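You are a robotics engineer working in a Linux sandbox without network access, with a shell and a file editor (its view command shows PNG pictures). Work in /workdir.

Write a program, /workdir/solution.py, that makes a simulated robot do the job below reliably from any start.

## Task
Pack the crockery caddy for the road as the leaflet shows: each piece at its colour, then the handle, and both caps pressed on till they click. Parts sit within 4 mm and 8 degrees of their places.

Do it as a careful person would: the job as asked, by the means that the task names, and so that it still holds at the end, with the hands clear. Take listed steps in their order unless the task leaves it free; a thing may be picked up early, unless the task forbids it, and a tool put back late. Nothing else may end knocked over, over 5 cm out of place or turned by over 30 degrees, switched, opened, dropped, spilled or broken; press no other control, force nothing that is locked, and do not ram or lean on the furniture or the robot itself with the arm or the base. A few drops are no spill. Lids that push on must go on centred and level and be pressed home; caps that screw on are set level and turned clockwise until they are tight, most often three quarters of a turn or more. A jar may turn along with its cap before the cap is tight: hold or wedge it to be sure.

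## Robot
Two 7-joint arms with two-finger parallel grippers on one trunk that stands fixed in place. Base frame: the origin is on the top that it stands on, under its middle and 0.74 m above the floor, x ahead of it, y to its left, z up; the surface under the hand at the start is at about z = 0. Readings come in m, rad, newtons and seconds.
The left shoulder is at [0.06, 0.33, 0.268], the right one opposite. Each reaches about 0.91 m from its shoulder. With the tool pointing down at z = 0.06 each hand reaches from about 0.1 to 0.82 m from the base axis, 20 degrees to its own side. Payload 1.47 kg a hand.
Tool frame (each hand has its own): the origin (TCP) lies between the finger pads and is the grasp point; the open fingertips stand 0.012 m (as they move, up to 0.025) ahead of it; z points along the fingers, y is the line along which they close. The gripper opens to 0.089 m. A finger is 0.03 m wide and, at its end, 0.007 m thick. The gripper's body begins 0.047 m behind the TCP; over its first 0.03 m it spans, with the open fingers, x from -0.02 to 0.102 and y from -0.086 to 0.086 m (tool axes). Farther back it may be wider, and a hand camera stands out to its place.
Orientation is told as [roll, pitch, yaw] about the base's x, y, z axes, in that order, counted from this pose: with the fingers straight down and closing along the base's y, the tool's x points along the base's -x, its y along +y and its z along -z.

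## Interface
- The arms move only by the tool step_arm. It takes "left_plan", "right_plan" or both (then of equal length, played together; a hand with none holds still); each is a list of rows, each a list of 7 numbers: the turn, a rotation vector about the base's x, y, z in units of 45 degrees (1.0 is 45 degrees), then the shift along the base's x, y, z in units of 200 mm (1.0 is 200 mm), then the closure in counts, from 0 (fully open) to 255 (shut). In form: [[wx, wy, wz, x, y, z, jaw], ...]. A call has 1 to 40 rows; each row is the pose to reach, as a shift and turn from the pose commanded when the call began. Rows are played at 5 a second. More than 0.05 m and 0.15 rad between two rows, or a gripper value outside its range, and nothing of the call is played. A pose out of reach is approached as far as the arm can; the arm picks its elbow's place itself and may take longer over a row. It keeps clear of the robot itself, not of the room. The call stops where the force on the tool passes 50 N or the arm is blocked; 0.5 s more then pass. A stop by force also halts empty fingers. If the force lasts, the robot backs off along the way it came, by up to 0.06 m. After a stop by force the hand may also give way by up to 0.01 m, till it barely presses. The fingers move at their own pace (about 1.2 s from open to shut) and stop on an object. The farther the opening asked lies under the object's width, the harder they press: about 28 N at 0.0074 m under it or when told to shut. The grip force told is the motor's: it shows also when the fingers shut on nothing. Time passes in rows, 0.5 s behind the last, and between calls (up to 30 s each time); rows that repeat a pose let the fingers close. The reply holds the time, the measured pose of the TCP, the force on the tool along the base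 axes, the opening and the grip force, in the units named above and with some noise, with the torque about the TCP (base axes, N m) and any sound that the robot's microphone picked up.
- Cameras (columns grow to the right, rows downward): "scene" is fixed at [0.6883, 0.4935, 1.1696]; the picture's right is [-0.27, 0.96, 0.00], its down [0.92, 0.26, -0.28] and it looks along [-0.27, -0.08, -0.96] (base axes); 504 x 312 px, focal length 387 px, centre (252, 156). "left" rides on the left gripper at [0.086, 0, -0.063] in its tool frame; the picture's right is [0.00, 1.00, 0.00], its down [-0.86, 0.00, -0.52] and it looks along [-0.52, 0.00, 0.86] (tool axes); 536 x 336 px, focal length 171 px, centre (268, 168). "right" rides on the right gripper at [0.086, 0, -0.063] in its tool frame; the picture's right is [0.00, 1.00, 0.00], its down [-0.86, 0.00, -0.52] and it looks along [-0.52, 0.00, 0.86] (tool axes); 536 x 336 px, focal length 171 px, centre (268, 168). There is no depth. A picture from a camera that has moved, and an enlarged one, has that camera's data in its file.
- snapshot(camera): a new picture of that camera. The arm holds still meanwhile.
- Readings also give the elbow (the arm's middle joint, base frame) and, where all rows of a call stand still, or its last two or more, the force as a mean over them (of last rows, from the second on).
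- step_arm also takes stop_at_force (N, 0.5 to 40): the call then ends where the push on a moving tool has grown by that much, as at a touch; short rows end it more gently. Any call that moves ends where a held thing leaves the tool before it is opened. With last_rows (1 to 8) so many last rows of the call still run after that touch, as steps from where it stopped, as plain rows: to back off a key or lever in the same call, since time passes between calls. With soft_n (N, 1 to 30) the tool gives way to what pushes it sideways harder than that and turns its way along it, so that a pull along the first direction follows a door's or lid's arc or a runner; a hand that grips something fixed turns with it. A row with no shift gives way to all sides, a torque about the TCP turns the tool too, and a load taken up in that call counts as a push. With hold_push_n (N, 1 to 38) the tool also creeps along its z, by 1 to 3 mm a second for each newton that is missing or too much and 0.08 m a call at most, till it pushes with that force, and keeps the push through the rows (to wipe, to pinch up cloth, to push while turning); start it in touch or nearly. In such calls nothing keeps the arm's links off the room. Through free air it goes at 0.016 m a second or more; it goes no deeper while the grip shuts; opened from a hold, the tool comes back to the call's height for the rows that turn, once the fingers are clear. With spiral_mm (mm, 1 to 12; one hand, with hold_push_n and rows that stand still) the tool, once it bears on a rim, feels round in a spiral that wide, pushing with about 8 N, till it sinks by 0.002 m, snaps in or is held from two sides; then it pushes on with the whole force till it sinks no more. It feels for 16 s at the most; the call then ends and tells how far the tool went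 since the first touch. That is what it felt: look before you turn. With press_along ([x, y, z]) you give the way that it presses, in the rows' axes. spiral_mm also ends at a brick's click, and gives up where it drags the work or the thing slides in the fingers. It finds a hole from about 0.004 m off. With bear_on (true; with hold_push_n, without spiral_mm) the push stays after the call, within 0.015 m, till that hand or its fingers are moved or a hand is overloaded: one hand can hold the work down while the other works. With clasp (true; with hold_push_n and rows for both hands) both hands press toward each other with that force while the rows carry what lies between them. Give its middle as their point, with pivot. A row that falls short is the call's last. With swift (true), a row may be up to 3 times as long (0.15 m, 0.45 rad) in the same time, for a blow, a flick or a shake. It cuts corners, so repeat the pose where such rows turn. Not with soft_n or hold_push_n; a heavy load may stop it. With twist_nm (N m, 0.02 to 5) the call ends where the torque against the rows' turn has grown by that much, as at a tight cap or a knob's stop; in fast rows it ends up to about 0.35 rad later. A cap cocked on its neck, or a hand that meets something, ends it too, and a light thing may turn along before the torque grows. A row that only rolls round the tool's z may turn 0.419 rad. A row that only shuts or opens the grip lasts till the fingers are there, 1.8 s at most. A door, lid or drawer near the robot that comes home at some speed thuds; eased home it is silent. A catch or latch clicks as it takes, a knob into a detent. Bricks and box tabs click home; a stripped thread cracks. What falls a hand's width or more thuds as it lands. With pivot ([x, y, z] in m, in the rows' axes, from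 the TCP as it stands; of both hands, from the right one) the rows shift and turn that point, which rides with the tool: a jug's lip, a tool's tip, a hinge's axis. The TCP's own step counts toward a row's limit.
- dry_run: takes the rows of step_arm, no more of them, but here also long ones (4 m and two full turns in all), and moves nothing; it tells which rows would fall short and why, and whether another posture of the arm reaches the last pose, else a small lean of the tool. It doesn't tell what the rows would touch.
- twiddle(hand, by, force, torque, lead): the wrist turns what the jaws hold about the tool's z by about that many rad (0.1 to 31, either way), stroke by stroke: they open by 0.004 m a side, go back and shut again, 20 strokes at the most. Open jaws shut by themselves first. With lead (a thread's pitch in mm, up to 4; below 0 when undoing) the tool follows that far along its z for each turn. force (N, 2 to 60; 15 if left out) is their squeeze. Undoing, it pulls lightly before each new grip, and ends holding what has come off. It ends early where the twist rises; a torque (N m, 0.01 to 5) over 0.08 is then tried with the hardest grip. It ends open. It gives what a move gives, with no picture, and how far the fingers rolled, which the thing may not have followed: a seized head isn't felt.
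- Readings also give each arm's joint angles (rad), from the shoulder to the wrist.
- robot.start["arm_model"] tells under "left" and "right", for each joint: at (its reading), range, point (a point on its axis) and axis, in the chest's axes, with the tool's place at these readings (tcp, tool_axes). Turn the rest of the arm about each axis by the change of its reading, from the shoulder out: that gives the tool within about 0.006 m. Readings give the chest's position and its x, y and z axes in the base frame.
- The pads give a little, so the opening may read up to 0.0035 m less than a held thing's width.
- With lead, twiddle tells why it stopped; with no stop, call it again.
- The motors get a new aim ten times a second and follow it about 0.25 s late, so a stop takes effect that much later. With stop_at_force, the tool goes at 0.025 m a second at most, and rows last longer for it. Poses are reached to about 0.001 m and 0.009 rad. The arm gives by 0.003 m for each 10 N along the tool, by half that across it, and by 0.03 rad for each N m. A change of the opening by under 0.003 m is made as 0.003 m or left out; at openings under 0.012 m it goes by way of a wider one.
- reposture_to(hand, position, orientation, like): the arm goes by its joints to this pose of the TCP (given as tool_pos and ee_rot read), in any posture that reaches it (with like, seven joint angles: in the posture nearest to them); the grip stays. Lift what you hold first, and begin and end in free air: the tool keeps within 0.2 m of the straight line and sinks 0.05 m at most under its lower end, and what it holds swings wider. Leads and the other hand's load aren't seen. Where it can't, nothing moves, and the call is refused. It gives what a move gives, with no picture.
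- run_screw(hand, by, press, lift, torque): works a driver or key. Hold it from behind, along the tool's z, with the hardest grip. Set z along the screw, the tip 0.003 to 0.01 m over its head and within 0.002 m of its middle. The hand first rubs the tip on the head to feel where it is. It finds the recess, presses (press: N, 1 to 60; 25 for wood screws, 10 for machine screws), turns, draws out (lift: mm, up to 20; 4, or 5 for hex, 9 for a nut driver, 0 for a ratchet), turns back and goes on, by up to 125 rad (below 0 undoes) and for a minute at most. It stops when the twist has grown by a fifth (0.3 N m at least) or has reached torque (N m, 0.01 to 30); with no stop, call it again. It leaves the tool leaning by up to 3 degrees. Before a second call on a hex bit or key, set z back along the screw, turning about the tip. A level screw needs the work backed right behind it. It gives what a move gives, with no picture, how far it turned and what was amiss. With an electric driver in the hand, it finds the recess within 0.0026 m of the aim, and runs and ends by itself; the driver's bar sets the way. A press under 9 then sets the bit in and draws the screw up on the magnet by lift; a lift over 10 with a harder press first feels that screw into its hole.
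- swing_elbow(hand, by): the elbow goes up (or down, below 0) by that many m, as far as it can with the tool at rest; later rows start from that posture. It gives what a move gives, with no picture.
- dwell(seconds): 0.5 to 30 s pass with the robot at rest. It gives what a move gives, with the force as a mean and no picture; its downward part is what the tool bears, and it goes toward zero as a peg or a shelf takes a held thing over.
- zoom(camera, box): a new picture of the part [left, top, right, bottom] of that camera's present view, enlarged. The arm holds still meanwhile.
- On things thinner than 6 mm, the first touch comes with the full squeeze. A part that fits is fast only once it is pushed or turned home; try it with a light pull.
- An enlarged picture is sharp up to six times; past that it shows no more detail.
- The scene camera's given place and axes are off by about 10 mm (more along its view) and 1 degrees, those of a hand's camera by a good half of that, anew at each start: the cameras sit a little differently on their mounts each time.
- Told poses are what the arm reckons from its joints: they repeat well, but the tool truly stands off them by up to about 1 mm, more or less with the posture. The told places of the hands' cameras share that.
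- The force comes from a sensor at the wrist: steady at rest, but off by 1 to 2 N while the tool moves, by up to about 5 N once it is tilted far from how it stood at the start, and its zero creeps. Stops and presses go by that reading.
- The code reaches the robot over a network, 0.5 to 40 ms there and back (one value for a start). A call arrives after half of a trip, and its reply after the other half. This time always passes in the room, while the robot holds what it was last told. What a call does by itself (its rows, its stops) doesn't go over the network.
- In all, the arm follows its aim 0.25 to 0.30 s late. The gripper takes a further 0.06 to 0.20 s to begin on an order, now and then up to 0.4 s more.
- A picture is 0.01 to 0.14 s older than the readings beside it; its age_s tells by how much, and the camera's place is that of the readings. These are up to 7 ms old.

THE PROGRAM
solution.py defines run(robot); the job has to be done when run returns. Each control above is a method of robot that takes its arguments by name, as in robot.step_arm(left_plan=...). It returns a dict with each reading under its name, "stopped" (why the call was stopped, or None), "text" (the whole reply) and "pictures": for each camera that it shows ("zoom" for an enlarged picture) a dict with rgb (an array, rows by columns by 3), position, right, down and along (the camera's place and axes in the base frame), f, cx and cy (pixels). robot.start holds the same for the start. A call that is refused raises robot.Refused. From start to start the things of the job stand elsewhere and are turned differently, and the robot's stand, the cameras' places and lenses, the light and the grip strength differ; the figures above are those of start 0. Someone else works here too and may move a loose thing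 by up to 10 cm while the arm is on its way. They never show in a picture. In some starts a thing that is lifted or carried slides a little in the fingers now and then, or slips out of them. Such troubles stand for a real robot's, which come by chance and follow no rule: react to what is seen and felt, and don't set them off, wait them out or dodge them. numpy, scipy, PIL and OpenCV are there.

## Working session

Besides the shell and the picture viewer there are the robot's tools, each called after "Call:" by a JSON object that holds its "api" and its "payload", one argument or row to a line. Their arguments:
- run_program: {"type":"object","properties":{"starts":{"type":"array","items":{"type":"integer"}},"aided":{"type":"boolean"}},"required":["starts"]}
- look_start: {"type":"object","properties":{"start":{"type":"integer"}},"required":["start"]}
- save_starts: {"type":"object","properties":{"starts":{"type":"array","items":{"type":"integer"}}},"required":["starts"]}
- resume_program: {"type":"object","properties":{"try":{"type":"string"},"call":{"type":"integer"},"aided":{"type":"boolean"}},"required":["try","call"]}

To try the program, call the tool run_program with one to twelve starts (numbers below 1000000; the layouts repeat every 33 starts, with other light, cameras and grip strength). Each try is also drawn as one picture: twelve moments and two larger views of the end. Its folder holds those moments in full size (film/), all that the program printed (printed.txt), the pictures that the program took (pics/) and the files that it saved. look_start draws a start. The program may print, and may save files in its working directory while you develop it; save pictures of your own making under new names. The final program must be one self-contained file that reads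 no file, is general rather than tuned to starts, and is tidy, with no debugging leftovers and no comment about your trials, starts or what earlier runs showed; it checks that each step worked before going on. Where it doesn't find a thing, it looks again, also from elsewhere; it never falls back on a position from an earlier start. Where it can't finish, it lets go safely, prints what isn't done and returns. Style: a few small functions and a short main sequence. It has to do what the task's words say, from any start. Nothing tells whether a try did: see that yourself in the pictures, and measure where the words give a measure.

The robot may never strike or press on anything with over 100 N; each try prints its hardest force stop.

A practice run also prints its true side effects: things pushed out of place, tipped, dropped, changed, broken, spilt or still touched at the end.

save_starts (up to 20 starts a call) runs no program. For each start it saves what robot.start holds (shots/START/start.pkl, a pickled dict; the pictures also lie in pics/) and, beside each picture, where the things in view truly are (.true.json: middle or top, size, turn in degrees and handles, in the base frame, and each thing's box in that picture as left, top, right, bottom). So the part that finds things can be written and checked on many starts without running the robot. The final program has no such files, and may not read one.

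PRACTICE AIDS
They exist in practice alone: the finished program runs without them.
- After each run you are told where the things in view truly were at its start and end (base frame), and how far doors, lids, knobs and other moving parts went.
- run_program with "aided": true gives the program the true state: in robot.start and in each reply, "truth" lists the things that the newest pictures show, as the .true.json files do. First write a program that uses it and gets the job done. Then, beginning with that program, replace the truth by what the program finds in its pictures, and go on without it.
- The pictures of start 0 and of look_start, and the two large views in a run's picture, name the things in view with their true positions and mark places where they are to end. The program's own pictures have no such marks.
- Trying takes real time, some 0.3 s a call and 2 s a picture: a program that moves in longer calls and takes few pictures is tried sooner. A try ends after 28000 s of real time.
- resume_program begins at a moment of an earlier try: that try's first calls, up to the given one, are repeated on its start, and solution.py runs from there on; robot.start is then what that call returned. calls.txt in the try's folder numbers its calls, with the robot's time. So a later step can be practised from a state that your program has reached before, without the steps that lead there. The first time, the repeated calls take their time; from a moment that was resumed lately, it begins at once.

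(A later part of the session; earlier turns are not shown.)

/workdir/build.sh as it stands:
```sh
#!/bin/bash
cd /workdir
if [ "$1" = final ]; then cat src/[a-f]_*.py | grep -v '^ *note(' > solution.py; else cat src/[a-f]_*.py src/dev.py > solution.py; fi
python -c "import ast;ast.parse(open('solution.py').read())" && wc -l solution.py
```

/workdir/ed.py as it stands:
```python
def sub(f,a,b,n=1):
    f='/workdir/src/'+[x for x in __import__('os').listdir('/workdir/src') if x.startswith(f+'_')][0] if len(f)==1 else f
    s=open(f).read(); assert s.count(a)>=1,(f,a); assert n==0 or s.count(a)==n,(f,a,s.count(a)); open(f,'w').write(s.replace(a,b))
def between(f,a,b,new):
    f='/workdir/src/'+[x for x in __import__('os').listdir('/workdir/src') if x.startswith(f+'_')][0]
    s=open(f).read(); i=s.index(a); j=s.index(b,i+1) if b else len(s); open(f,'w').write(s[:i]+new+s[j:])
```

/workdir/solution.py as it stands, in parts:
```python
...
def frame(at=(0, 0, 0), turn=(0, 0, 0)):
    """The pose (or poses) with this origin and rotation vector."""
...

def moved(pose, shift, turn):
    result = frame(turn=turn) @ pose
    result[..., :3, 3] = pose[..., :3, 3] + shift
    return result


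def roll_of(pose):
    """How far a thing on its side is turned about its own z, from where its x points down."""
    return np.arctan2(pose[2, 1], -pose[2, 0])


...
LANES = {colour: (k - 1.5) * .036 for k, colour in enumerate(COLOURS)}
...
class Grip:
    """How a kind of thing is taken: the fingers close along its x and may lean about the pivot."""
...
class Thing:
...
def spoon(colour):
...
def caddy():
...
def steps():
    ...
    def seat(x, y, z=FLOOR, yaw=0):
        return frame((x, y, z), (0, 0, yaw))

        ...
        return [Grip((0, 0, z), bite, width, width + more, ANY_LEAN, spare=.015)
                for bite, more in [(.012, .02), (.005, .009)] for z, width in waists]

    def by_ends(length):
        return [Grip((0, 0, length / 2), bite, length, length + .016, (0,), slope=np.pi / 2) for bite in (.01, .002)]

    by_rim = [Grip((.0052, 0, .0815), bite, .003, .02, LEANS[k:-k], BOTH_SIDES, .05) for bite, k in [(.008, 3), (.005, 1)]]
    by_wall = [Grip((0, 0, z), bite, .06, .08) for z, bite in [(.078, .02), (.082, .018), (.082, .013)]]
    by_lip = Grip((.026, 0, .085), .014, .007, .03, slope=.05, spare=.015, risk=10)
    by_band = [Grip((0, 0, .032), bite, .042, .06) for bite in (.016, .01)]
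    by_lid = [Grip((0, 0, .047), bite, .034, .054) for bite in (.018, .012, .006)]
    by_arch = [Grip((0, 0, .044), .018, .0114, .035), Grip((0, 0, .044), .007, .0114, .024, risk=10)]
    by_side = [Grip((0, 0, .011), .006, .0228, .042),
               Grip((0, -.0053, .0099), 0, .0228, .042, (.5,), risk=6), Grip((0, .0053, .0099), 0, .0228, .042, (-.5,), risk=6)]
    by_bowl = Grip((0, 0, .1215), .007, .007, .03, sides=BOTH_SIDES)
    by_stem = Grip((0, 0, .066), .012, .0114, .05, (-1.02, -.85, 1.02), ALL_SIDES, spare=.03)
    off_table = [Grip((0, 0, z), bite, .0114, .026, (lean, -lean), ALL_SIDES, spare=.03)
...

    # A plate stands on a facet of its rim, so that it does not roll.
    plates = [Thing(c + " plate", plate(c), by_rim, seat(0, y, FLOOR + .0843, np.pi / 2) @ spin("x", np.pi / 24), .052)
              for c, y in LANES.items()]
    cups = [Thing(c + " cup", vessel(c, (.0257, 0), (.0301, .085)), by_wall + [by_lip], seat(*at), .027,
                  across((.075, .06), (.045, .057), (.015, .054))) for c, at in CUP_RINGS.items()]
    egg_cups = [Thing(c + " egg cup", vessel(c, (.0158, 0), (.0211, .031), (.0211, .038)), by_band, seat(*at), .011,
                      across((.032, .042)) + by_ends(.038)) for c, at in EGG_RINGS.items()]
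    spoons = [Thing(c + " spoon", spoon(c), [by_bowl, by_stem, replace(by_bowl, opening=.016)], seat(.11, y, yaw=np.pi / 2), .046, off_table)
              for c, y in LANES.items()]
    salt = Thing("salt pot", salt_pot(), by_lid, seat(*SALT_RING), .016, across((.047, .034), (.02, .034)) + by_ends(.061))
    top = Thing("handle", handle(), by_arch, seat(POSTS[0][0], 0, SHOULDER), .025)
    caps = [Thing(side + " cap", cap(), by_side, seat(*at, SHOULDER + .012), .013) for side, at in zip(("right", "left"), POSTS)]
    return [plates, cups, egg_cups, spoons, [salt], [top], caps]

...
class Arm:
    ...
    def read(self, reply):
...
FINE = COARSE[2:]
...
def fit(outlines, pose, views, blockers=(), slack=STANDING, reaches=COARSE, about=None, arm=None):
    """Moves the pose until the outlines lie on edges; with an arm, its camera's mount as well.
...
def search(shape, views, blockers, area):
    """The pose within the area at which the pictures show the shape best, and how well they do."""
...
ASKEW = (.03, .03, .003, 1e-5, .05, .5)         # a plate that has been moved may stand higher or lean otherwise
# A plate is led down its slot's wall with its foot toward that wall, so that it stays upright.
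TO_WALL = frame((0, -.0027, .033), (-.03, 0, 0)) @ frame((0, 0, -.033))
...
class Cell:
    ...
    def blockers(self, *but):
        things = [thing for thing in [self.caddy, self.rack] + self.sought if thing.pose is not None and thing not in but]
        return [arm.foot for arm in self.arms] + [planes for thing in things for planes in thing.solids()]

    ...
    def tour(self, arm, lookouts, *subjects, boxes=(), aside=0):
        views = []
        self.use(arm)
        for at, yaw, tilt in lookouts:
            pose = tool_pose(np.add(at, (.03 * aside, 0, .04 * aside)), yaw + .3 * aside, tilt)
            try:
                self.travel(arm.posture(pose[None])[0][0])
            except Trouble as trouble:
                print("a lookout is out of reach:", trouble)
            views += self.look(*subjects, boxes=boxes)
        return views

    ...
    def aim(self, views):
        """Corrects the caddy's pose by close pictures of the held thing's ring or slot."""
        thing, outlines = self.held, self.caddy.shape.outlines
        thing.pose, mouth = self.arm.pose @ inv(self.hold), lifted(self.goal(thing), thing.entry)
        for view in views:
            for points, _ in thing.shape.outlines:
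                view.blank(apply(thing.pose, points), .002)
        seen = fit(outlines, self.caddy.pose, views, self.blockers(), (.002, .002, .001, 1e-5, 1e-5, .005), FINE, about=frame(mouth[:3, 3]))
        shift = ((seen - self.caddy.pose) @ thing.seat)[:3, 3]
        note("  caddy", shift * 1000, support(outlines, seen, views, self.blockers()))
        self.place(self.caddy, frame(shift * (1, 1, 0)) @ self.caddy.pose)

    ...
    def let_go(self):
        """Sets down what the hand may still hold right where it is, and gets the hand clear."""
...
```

View /workdir/v/a.png

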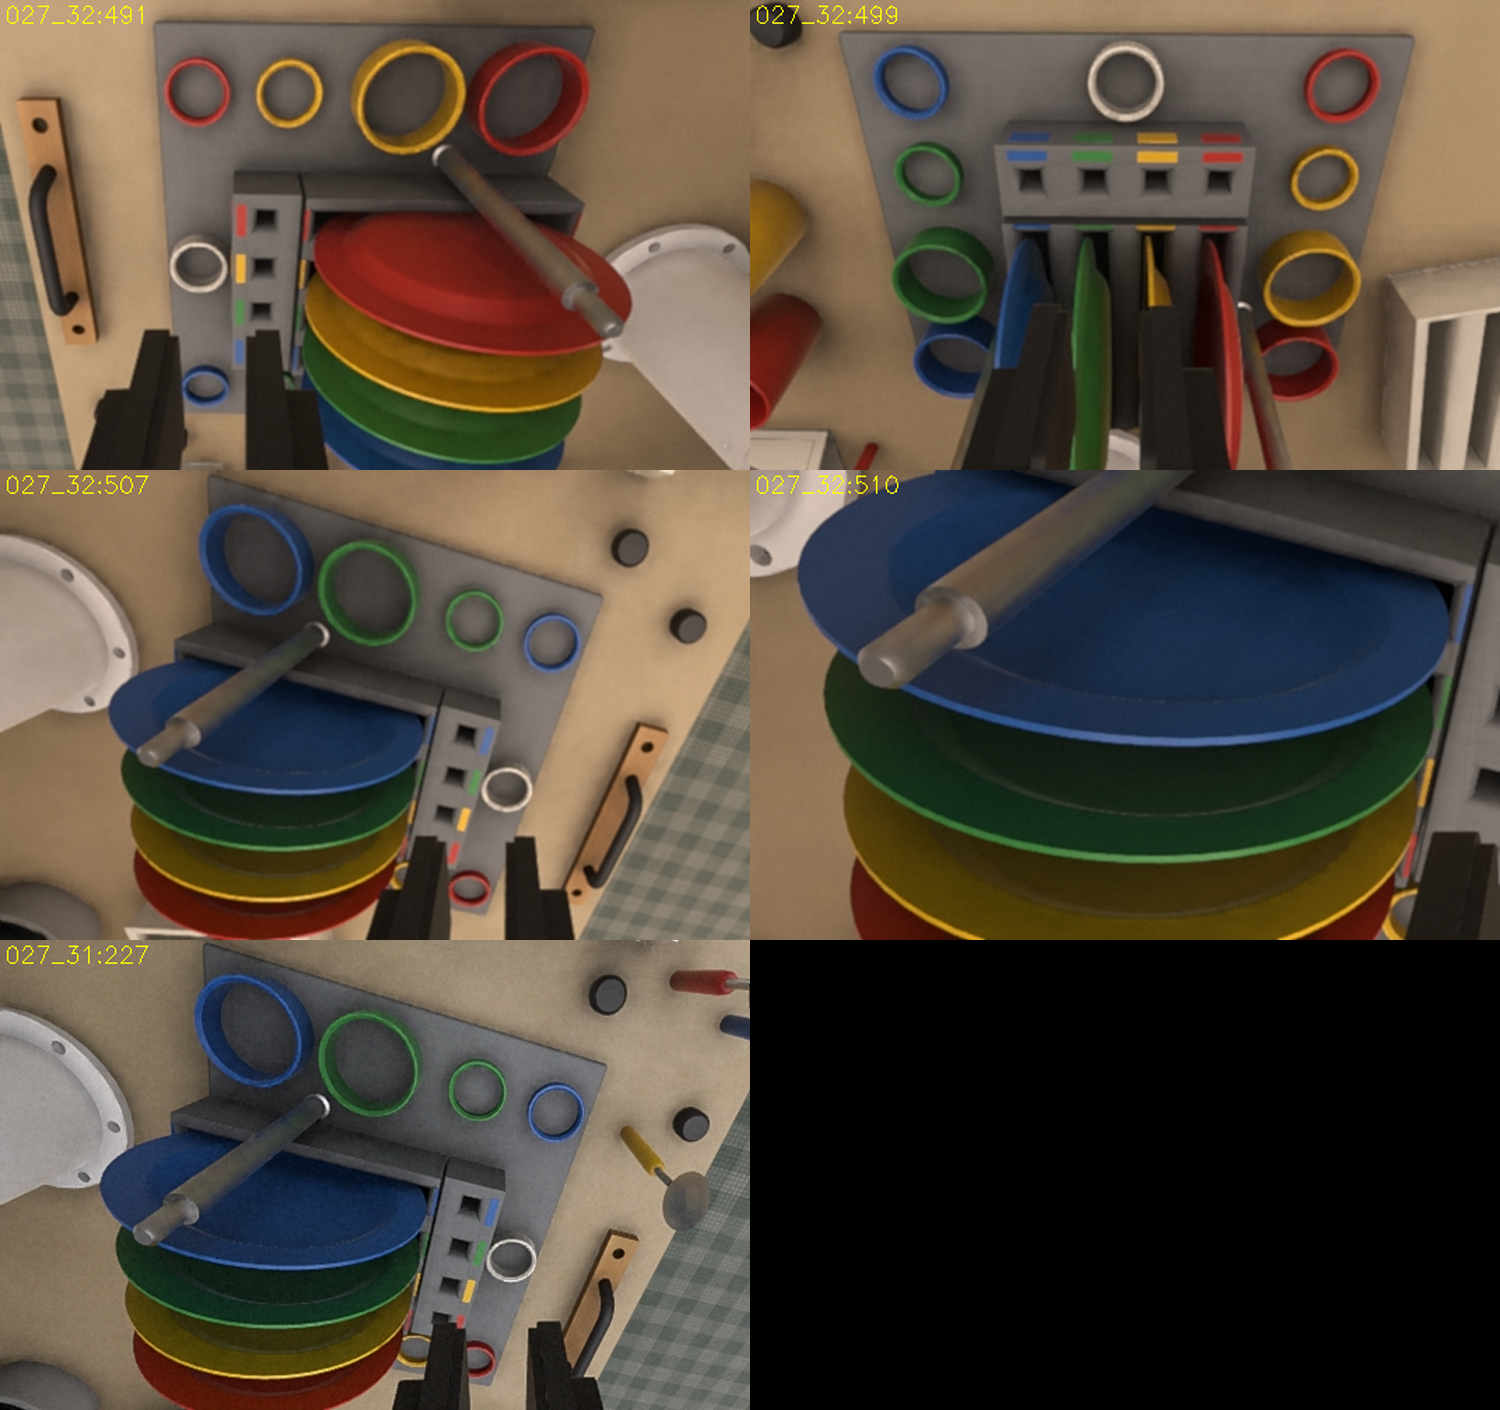

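```bash
cd /workdir; python - <<'E'
from ed import *
sub('b','by_lip = Grip((.026, 0, .085), .014, .007, .03,','by_lip = Grip((.026, 0, .085), .014, .0095, .03,')
sub('b','''    spoons = [Thing(c + " spoon", spoon(c), [by_bowl, by_stem, replace(by_bowl, opening=.016)], seat(.11, y, yaw=np.pi / 2), .046, off_table)
              for c, y in LANES.items()]''','''    spoons = [Thing(c + " spoon", spoon(c), [by_bowl, by_stem, replace(by_bowl, opening=.016)],
                    seat(.11, y, yaw=np.pi / 2), .046, off_table) for c, y in LANES.items()]''')
sub('f','''        seen = fit(outlines, self.caddy.pose, views, self.blockers(), (.002, .002, .001, 1e-5, 1e-5, .005), FINE, about=frame(mouth[:3, 3]))''',
'''        seen = fit(outlines, self.caddy.pose, views, self.blockers(), NUDGED, FINE, about=frame(mouth[:3, 3]))''')
sub('f','''# A plate is led down''','''NUDGED = (.002, .002, .001, 1e-5, 1e-5, .005)   # the caddy, about the place that is aimed at
# A plate is led down''')
E
./build.sh final; python - <<'E'
import ast,re,collections
s=open('/workdir/solution.py').read(); t=ast.parse(s)
defs=set()
for n in ast.walk(t):
    if isinstance(n,(ast.FunctionDef,ast.ClassDef)): defs.add(n.name)
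    elif isinstance(n,(ast.Import,ast.ImportFrom)): defs|={a.asname or a.name for a in n.names}
    elif isinstance(n,ast.Name) and isinstance(n.ctx,ast.Store): defs.add(n.id)
    elif isinstance(n,ast.Attribute) and isinstance(n.ctx,ast.Store): defs.add(n.attr)
loads=collections.Counter([n.id for n in ast.walk(t) if isinstance(n,ast.Name) and isinstance(n.ctx,ast.Load)]+[n.attr for n in ast.walk(t) if isinstance(n,ast.Attribute) and isinstance(n.ctx,ast.Load)])
print('never read:',[d for d in defs if not loads[d]])
for f in ast.walk(t):
    if isinstance(f,ast.FunctionDef):
        st={n.id for n in ast.walk(f) if isinstance(n,ast.Name) and isinstance(n.ctx,ast.Store)}|{a.arg for a in f.args.args}
        ld={n.id for n in ast.walk(f) if isinstance(n,ast.Name) and isinstance(n.ctx,ast.Load)}
        u=st-ld-{'_','self'}
        if u: print(f.name,u)
        if f.end_lineno-f.lineno>30: print('long',f.name,f.end_lineno-f.lineno)
import builtins
allnames=defs|{a.arg for n in ast.walk(t) if isinstance(n,ast.arguments) for a in n.args+n.kwonlyargs+[x for x in (n.vararg,n.kwarg) if x]}|set(dir(builtins))|{n.name for n in ast.walk(t) if isinstance(n,ast.ExceptHandler)}
print('undefined:',{n.id for n in ast.walk(t) if isinstance(n,ast.Name)}-allnames)
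print([ (i+1,len(l)) for i,l in enumerate(s.splitlines()) if len(l)>132])
print([l for l in s.splitlines() if re.search(r'note\(|trial|open\(|pickle|truth|TODO|debug',l)])
E
grep -n "print(" solution.py; grep -n "#" solution.py | cut -c1-170
```

```text
1672 solution.py
never read: ['run', '_', '__init__', 'moved']
long steps 37
long trace 45
undefined: set()
[(671, 134), (878, 134)]
[]
1198:                print("a lookout is out of reach:", trouble)
1581:                print(f"{thing.name}: it does not sit right")
1591:        print(f"{thing.name}: {trouble}")
1637:        print(f"{left[0].name}: it is not to be seen, or there is no room to take it")
1670:        print(trouble)
1672:    print("not done:", ", ".join(thing.name for thing in cell.parts if not thing.packed) or "nothing")
25:# ---------------------------------------------------------------- geometry
107:# ---------------------------------------------------------------- the things of the job
118:ANY_LEAN = tuple(np.outer((-1, 1), (.17, .5, .68, .85, 1.02, 1.2, 1.57, 1.9, 2.2, 2.5)).ravel())    # for a thing that has fallen
125:    outlines: list          # (points, colour): convex features whose edges show in a picture
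126:    solids: list            # convex bodies
127:    marks: list             # (points, colour, weight): where a colour speaks for or against the thing
128:    rests: np.ndarray       # the attitudes in which it is looked for
129:    alike: np.ndarray = None    # the turns that leave it as it is
130:    doubts: np.ndarray = None   # the turns that only leave its first outline as it is
131:    slack: tuple = STANDING     # how far a fit may shift and turn it
132:    falls: np.ndarray = None    # the attitudes in which it may lie on its side
158:    bite: float             # how far the fingertips go past the pivot
162:    sides: tuple = (0,)     # the turns about z from which the hand may come
163:    slope: float = 0        # of the faces that the fingers close on
164:    spare: float = .007     # how much wider they open to let go and rise past the thing
165:    risk: float = 0         # what it costs more than a plain grip
177:    grips: tuple = ()           # the ways to take it, the best first
178:    seat: np.ndarray = None     # its place, in the caddy's frame
179:    entry: float = 0            # how far above its place it first meets the caddy
180:    rescues: tuple = ()         # more ways to take it, should it have fallen
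331:    # A plate stands on a facet of its rim, so that it does not roll.
345:# ---------------------------------------------------------------- arms
406:        self.mount = np.eye(4)      # from the camera's told pose to its true one
408:        self.opening = WIDEST       # as last asked
410:        self.blocked = []           # postures in which it could not go on, or which it refused
505:# ---------------------------------------------------------------- seeing
520:WORKSPACE = (-.1, -.55, .7, 1.1)    # where the table is looked for: least x and y, most x and y
522:FOUND = .3      # the least support for a thing that is there
523:COARSE = (.012, .008, .005, .003, .002, .0015)  # how far from an outline its edge is sought, step by step
834:# ---------------------------------------------------------------- planning
836:ROOM = [solid(box(*spans)) for spans in [((-1, 1), (-1.5, 1.5), (-1, 0)),           # the table
837:                                         ((-1, -.18), (-1.5, 1.5), (0, 2)),         # the wall behind it
838:                                         ((-.14, .042), (-.042, .042), (0, .11)),   # the robot's clamp
839:                                         ((-.08, -.01), (-.03, .03), (0, 2))]]      # and its pole
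840:KNUCKLES = np.array([(0, -.055, -.025), (0, .055, -.025), (.07, 0, -.085)])     # and the camera, in the tool frame
842:ROOMY, CRAMPED = 6, 40      # the costs under which a way is good enough, and over which it is hardly one
843:TRAVEL = .23    # above this height nothing on the table is in the way
844:STRIDE = .9     # how far a joint turns in one move
845:BERTH, SAG = .013, .022     # the room left round a load that is carried low, and the more left under it
846:GRID = np.dstack(np.mgrid[-.25:.8:.007, -.5:1.1:.007])     # where the height of things is reckoned
847:SPOTS = box(np.arange(-.04, .62, .02), np.arange(-.3, .95, .02), [0])     # where a load may pass
942:    hold: np.ndarray        # the tool's pose in the thing's frame
1072:# ---------------------------------------------------------------- the work
1081:GRIPPED = (.002, .002, .002, 1e-5, 1e-5, 1e-5)  # how far a held thing may be off, in the level tool's frame
1084:IN_SEAT = (.004, .004, .002, .07, .07, .1)      # and a standing thing, in its own
1085:IN_SLOT = (.004, .004, .002, 1e-5, .07, .1)     # a plate's roll does not show
1086:EDGE_ON = (.004, 1e-5, .0002, 1e-5, .001, .1)   # seen from its edge, a plate only shows a shift across
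1087:ASKEW = (.03, .03, .003, 1e-5, .05, .5)         # a plate that has been moved may stand higher or lean otherwise
1088:NUDGED = (.002, .002, .001, 1e-5, 1e-5, .005)   # the caddy, about the place that is aimed at
1089:# A plate is led down its slot's wall with its foot toward that wall, so that it stays upright.
1091:NEAR = .05      # the hand looks from this far above its grasp
1092:GIVE, SINK = .00015, .0003      # how far the arm gives for each newton, sideways and along the tool
1093:AROUND = (-.13, -.13, .13, .13)     # where a thing that has been moved is looked for first
1094:TRIES, PATIENCE = 4, 5     # how often one move is tried, and how often a thing may give trouble
1095:TAPS = lathe((.0009, 0), n=6), lathe((.0018, 0), n=12), lathe((.0027, 0), n=18)     # where to feel for a hole
1097:           for lean in (.17, -.17, .34, -.34, .5, -.5)]     # with the edge of the shut fingertips
1107:        self.arm = self.arms[1]     # the one at work; the other is parked
1112:        self.pieces = [thing for step in self.steps[1:-2] for thing in step]    # these can be set aside
1141:    # ------------------------------------------------------------ getting about
1181:    # ------------------------------------------------------------ looking
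1247:        plates = np.array([thing.pose for thing in self.plates if self.is_there(thing, views)])    # they hide one another
1267:        if any(thing in self.plates for thing in changed):    # one picture does not place a plate well
1276:        if thing is self.salt and (thing.has_fallen or thing.troubles):     # from afar, its two ends look alike
1301:    # ------------------------------------------------------------ handling
1334:        if thing is self.handle:    # its hole is in view only now
1353:            # A plate would not survive a fall from any height, except into a slot.
1478:        for gone, extra in [(before, 0), (self.parts, 20)]:     # other things may have to be moved as well
1551:            thing.pose = self.goal(thing)   # it may have fallen right into its place
```

```bash
cd /workdir; python - <<'E'
from ed import *
between('a','def moved(pose','def roll_of','')
sub('f','''    except Trouble as trouble:
        print(trouble)
        cell.let_go()''','''    except (Trouble, robot.Refused) as trouble:
        print(trouble)
        cell.let_go()''')
E
./build.sh final; cp -r src src_028; sed -n 52,62p solution.py; tail -20 solution.py; cat t18.py | head -40
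```

```text
1666 solution.py


def roll_of(pose):
    """How far a thing on its side is turned about its own z, from where its x points down."""
    return np.arctan2(pose[2, 1], -pose[2, 0])


def box(xs, ys, zs):
    return np.stack(np.meshgrid(xs, ys, zs, indexing="ij"), -1).reshape(-1, 3).astype(float)


            return
    raise Trouble("a step could not be finished")


def run(robot):
    cell = Cell(robot)
    try:
        for arm in cell.arms:
            arm.move(lifted(arm.pose, max(0, .37 - arm.pose[2, 3])))
        cell.survey()
        if any(thing.pose is None for thing in cell.sought):
            cell.survey()
        clear_corners(cell)
        for step in cell.steps:
            do_step(cell, step)
        cell.travel(cell.arm.parked)
    except (Trouble, robot.Refused) as trouble:
        print(trouble)
        cell.let_go()
    print("not done:", ", ".join(thing.name for thing in cell.parts if not thing.packed) or "nothing")
from worlds import *
import lab; lab.note=lambda *a:None
class Dry(Cell):
    def setq(s,q): s.arm.joints=q; s.arm.pose=s.arm.forward(q[None])[0][0]
    def goto(s,pose): s.setq(s.arm.follow(s.arm.joints[None],pose[None])[0][0])
    def travel(s,posture,height=None):
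        if height:
            t0=time.process_time(); pts=s.outline()
            low=low_route(s.arm,posture,height,pts,s.blockers(s.held)+surroundings(s.arm),s.table); s.cpu.append(time.process_time()-t0)
            if low:
                J=np.vstack([np.linspace(a,b,8) for a,b in zip(low,low[1:])]); T=s.arm.forward(J)[0]; z=apply(T,pts)[...,2].min(1)
                s.paths.append((s.held.name,T[:,:3,3],z,s.arm.forward(np.array(low))[0][:,:3,3]))
                d=norm(np.diff(T[:,:2,3],axis=0),axis=1)
                s.out.append('%s %d:%d'%(''.join(w[0] for w in s.held.name.split()),len(low)-1,1000*(d@z[1:])/d.sum()))
            else: s.out.append(s.held.name+' HIGH')
        s.setq(posture)
    def take(s,thing,spot=None):
        way=s.plan(thing,s.goal(thing) if spot is None else spot); s.arm=way.arm; s.setq(way.posture); s.goto(thing.pose@way.hold); s.arm.opening=0
        s.held,s.grip,s.hold,s.origin=thing,way.grip,way.hold,thing.pose
    def carry(s,spot=None):
        goal=s.goal(s.held) if spot is None else spot
        way=plan_put(s.arm,s.held,s.grip,s.hold,goal,s.blockers(s.held)); s.travel(way.posture,None if s.held in s.plates else (goal@way.hold)[2,3]+s.held.entry+.04)
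    def insert(s): s.carry()
    def set_down(s,spot): s.carry(spot); s.release(spot)
    def release(s,pose): s.held.pose,s.held=pose,None; s.arm.opening=s.grip.loose
    def press(s,cap): pass
    def inspect(s,step): return True
    def recover(s): s.held=None
def trial(W,name):
    c=Dry(types.SimpleNamespace(start=pickle.load(open('shots/0/start.pkl','rb')))); c.table=np.array([-.1,-.4,.51,1.]); c.out=[]; c.paths=[]; c.cpu=[]
    for t in [c.caddy,c.rack]+c.sought: t.pose=W[t.name]
    for t in c.plates: t.pose=c.goal(t); t.packed=True
    I=plot(c,str(name))
    clear_corners(c)
    try:
        for g in c.steps[1:]: do_step(c,g)
    except Trouble as e: print(e)
    P=lambda p:np.c_[(p[:,1]+.3)*620,(p[:,0]+.12)*620].astype(np.int32)
    for n,p,z,st in c.paths:
        q=P(p)
```

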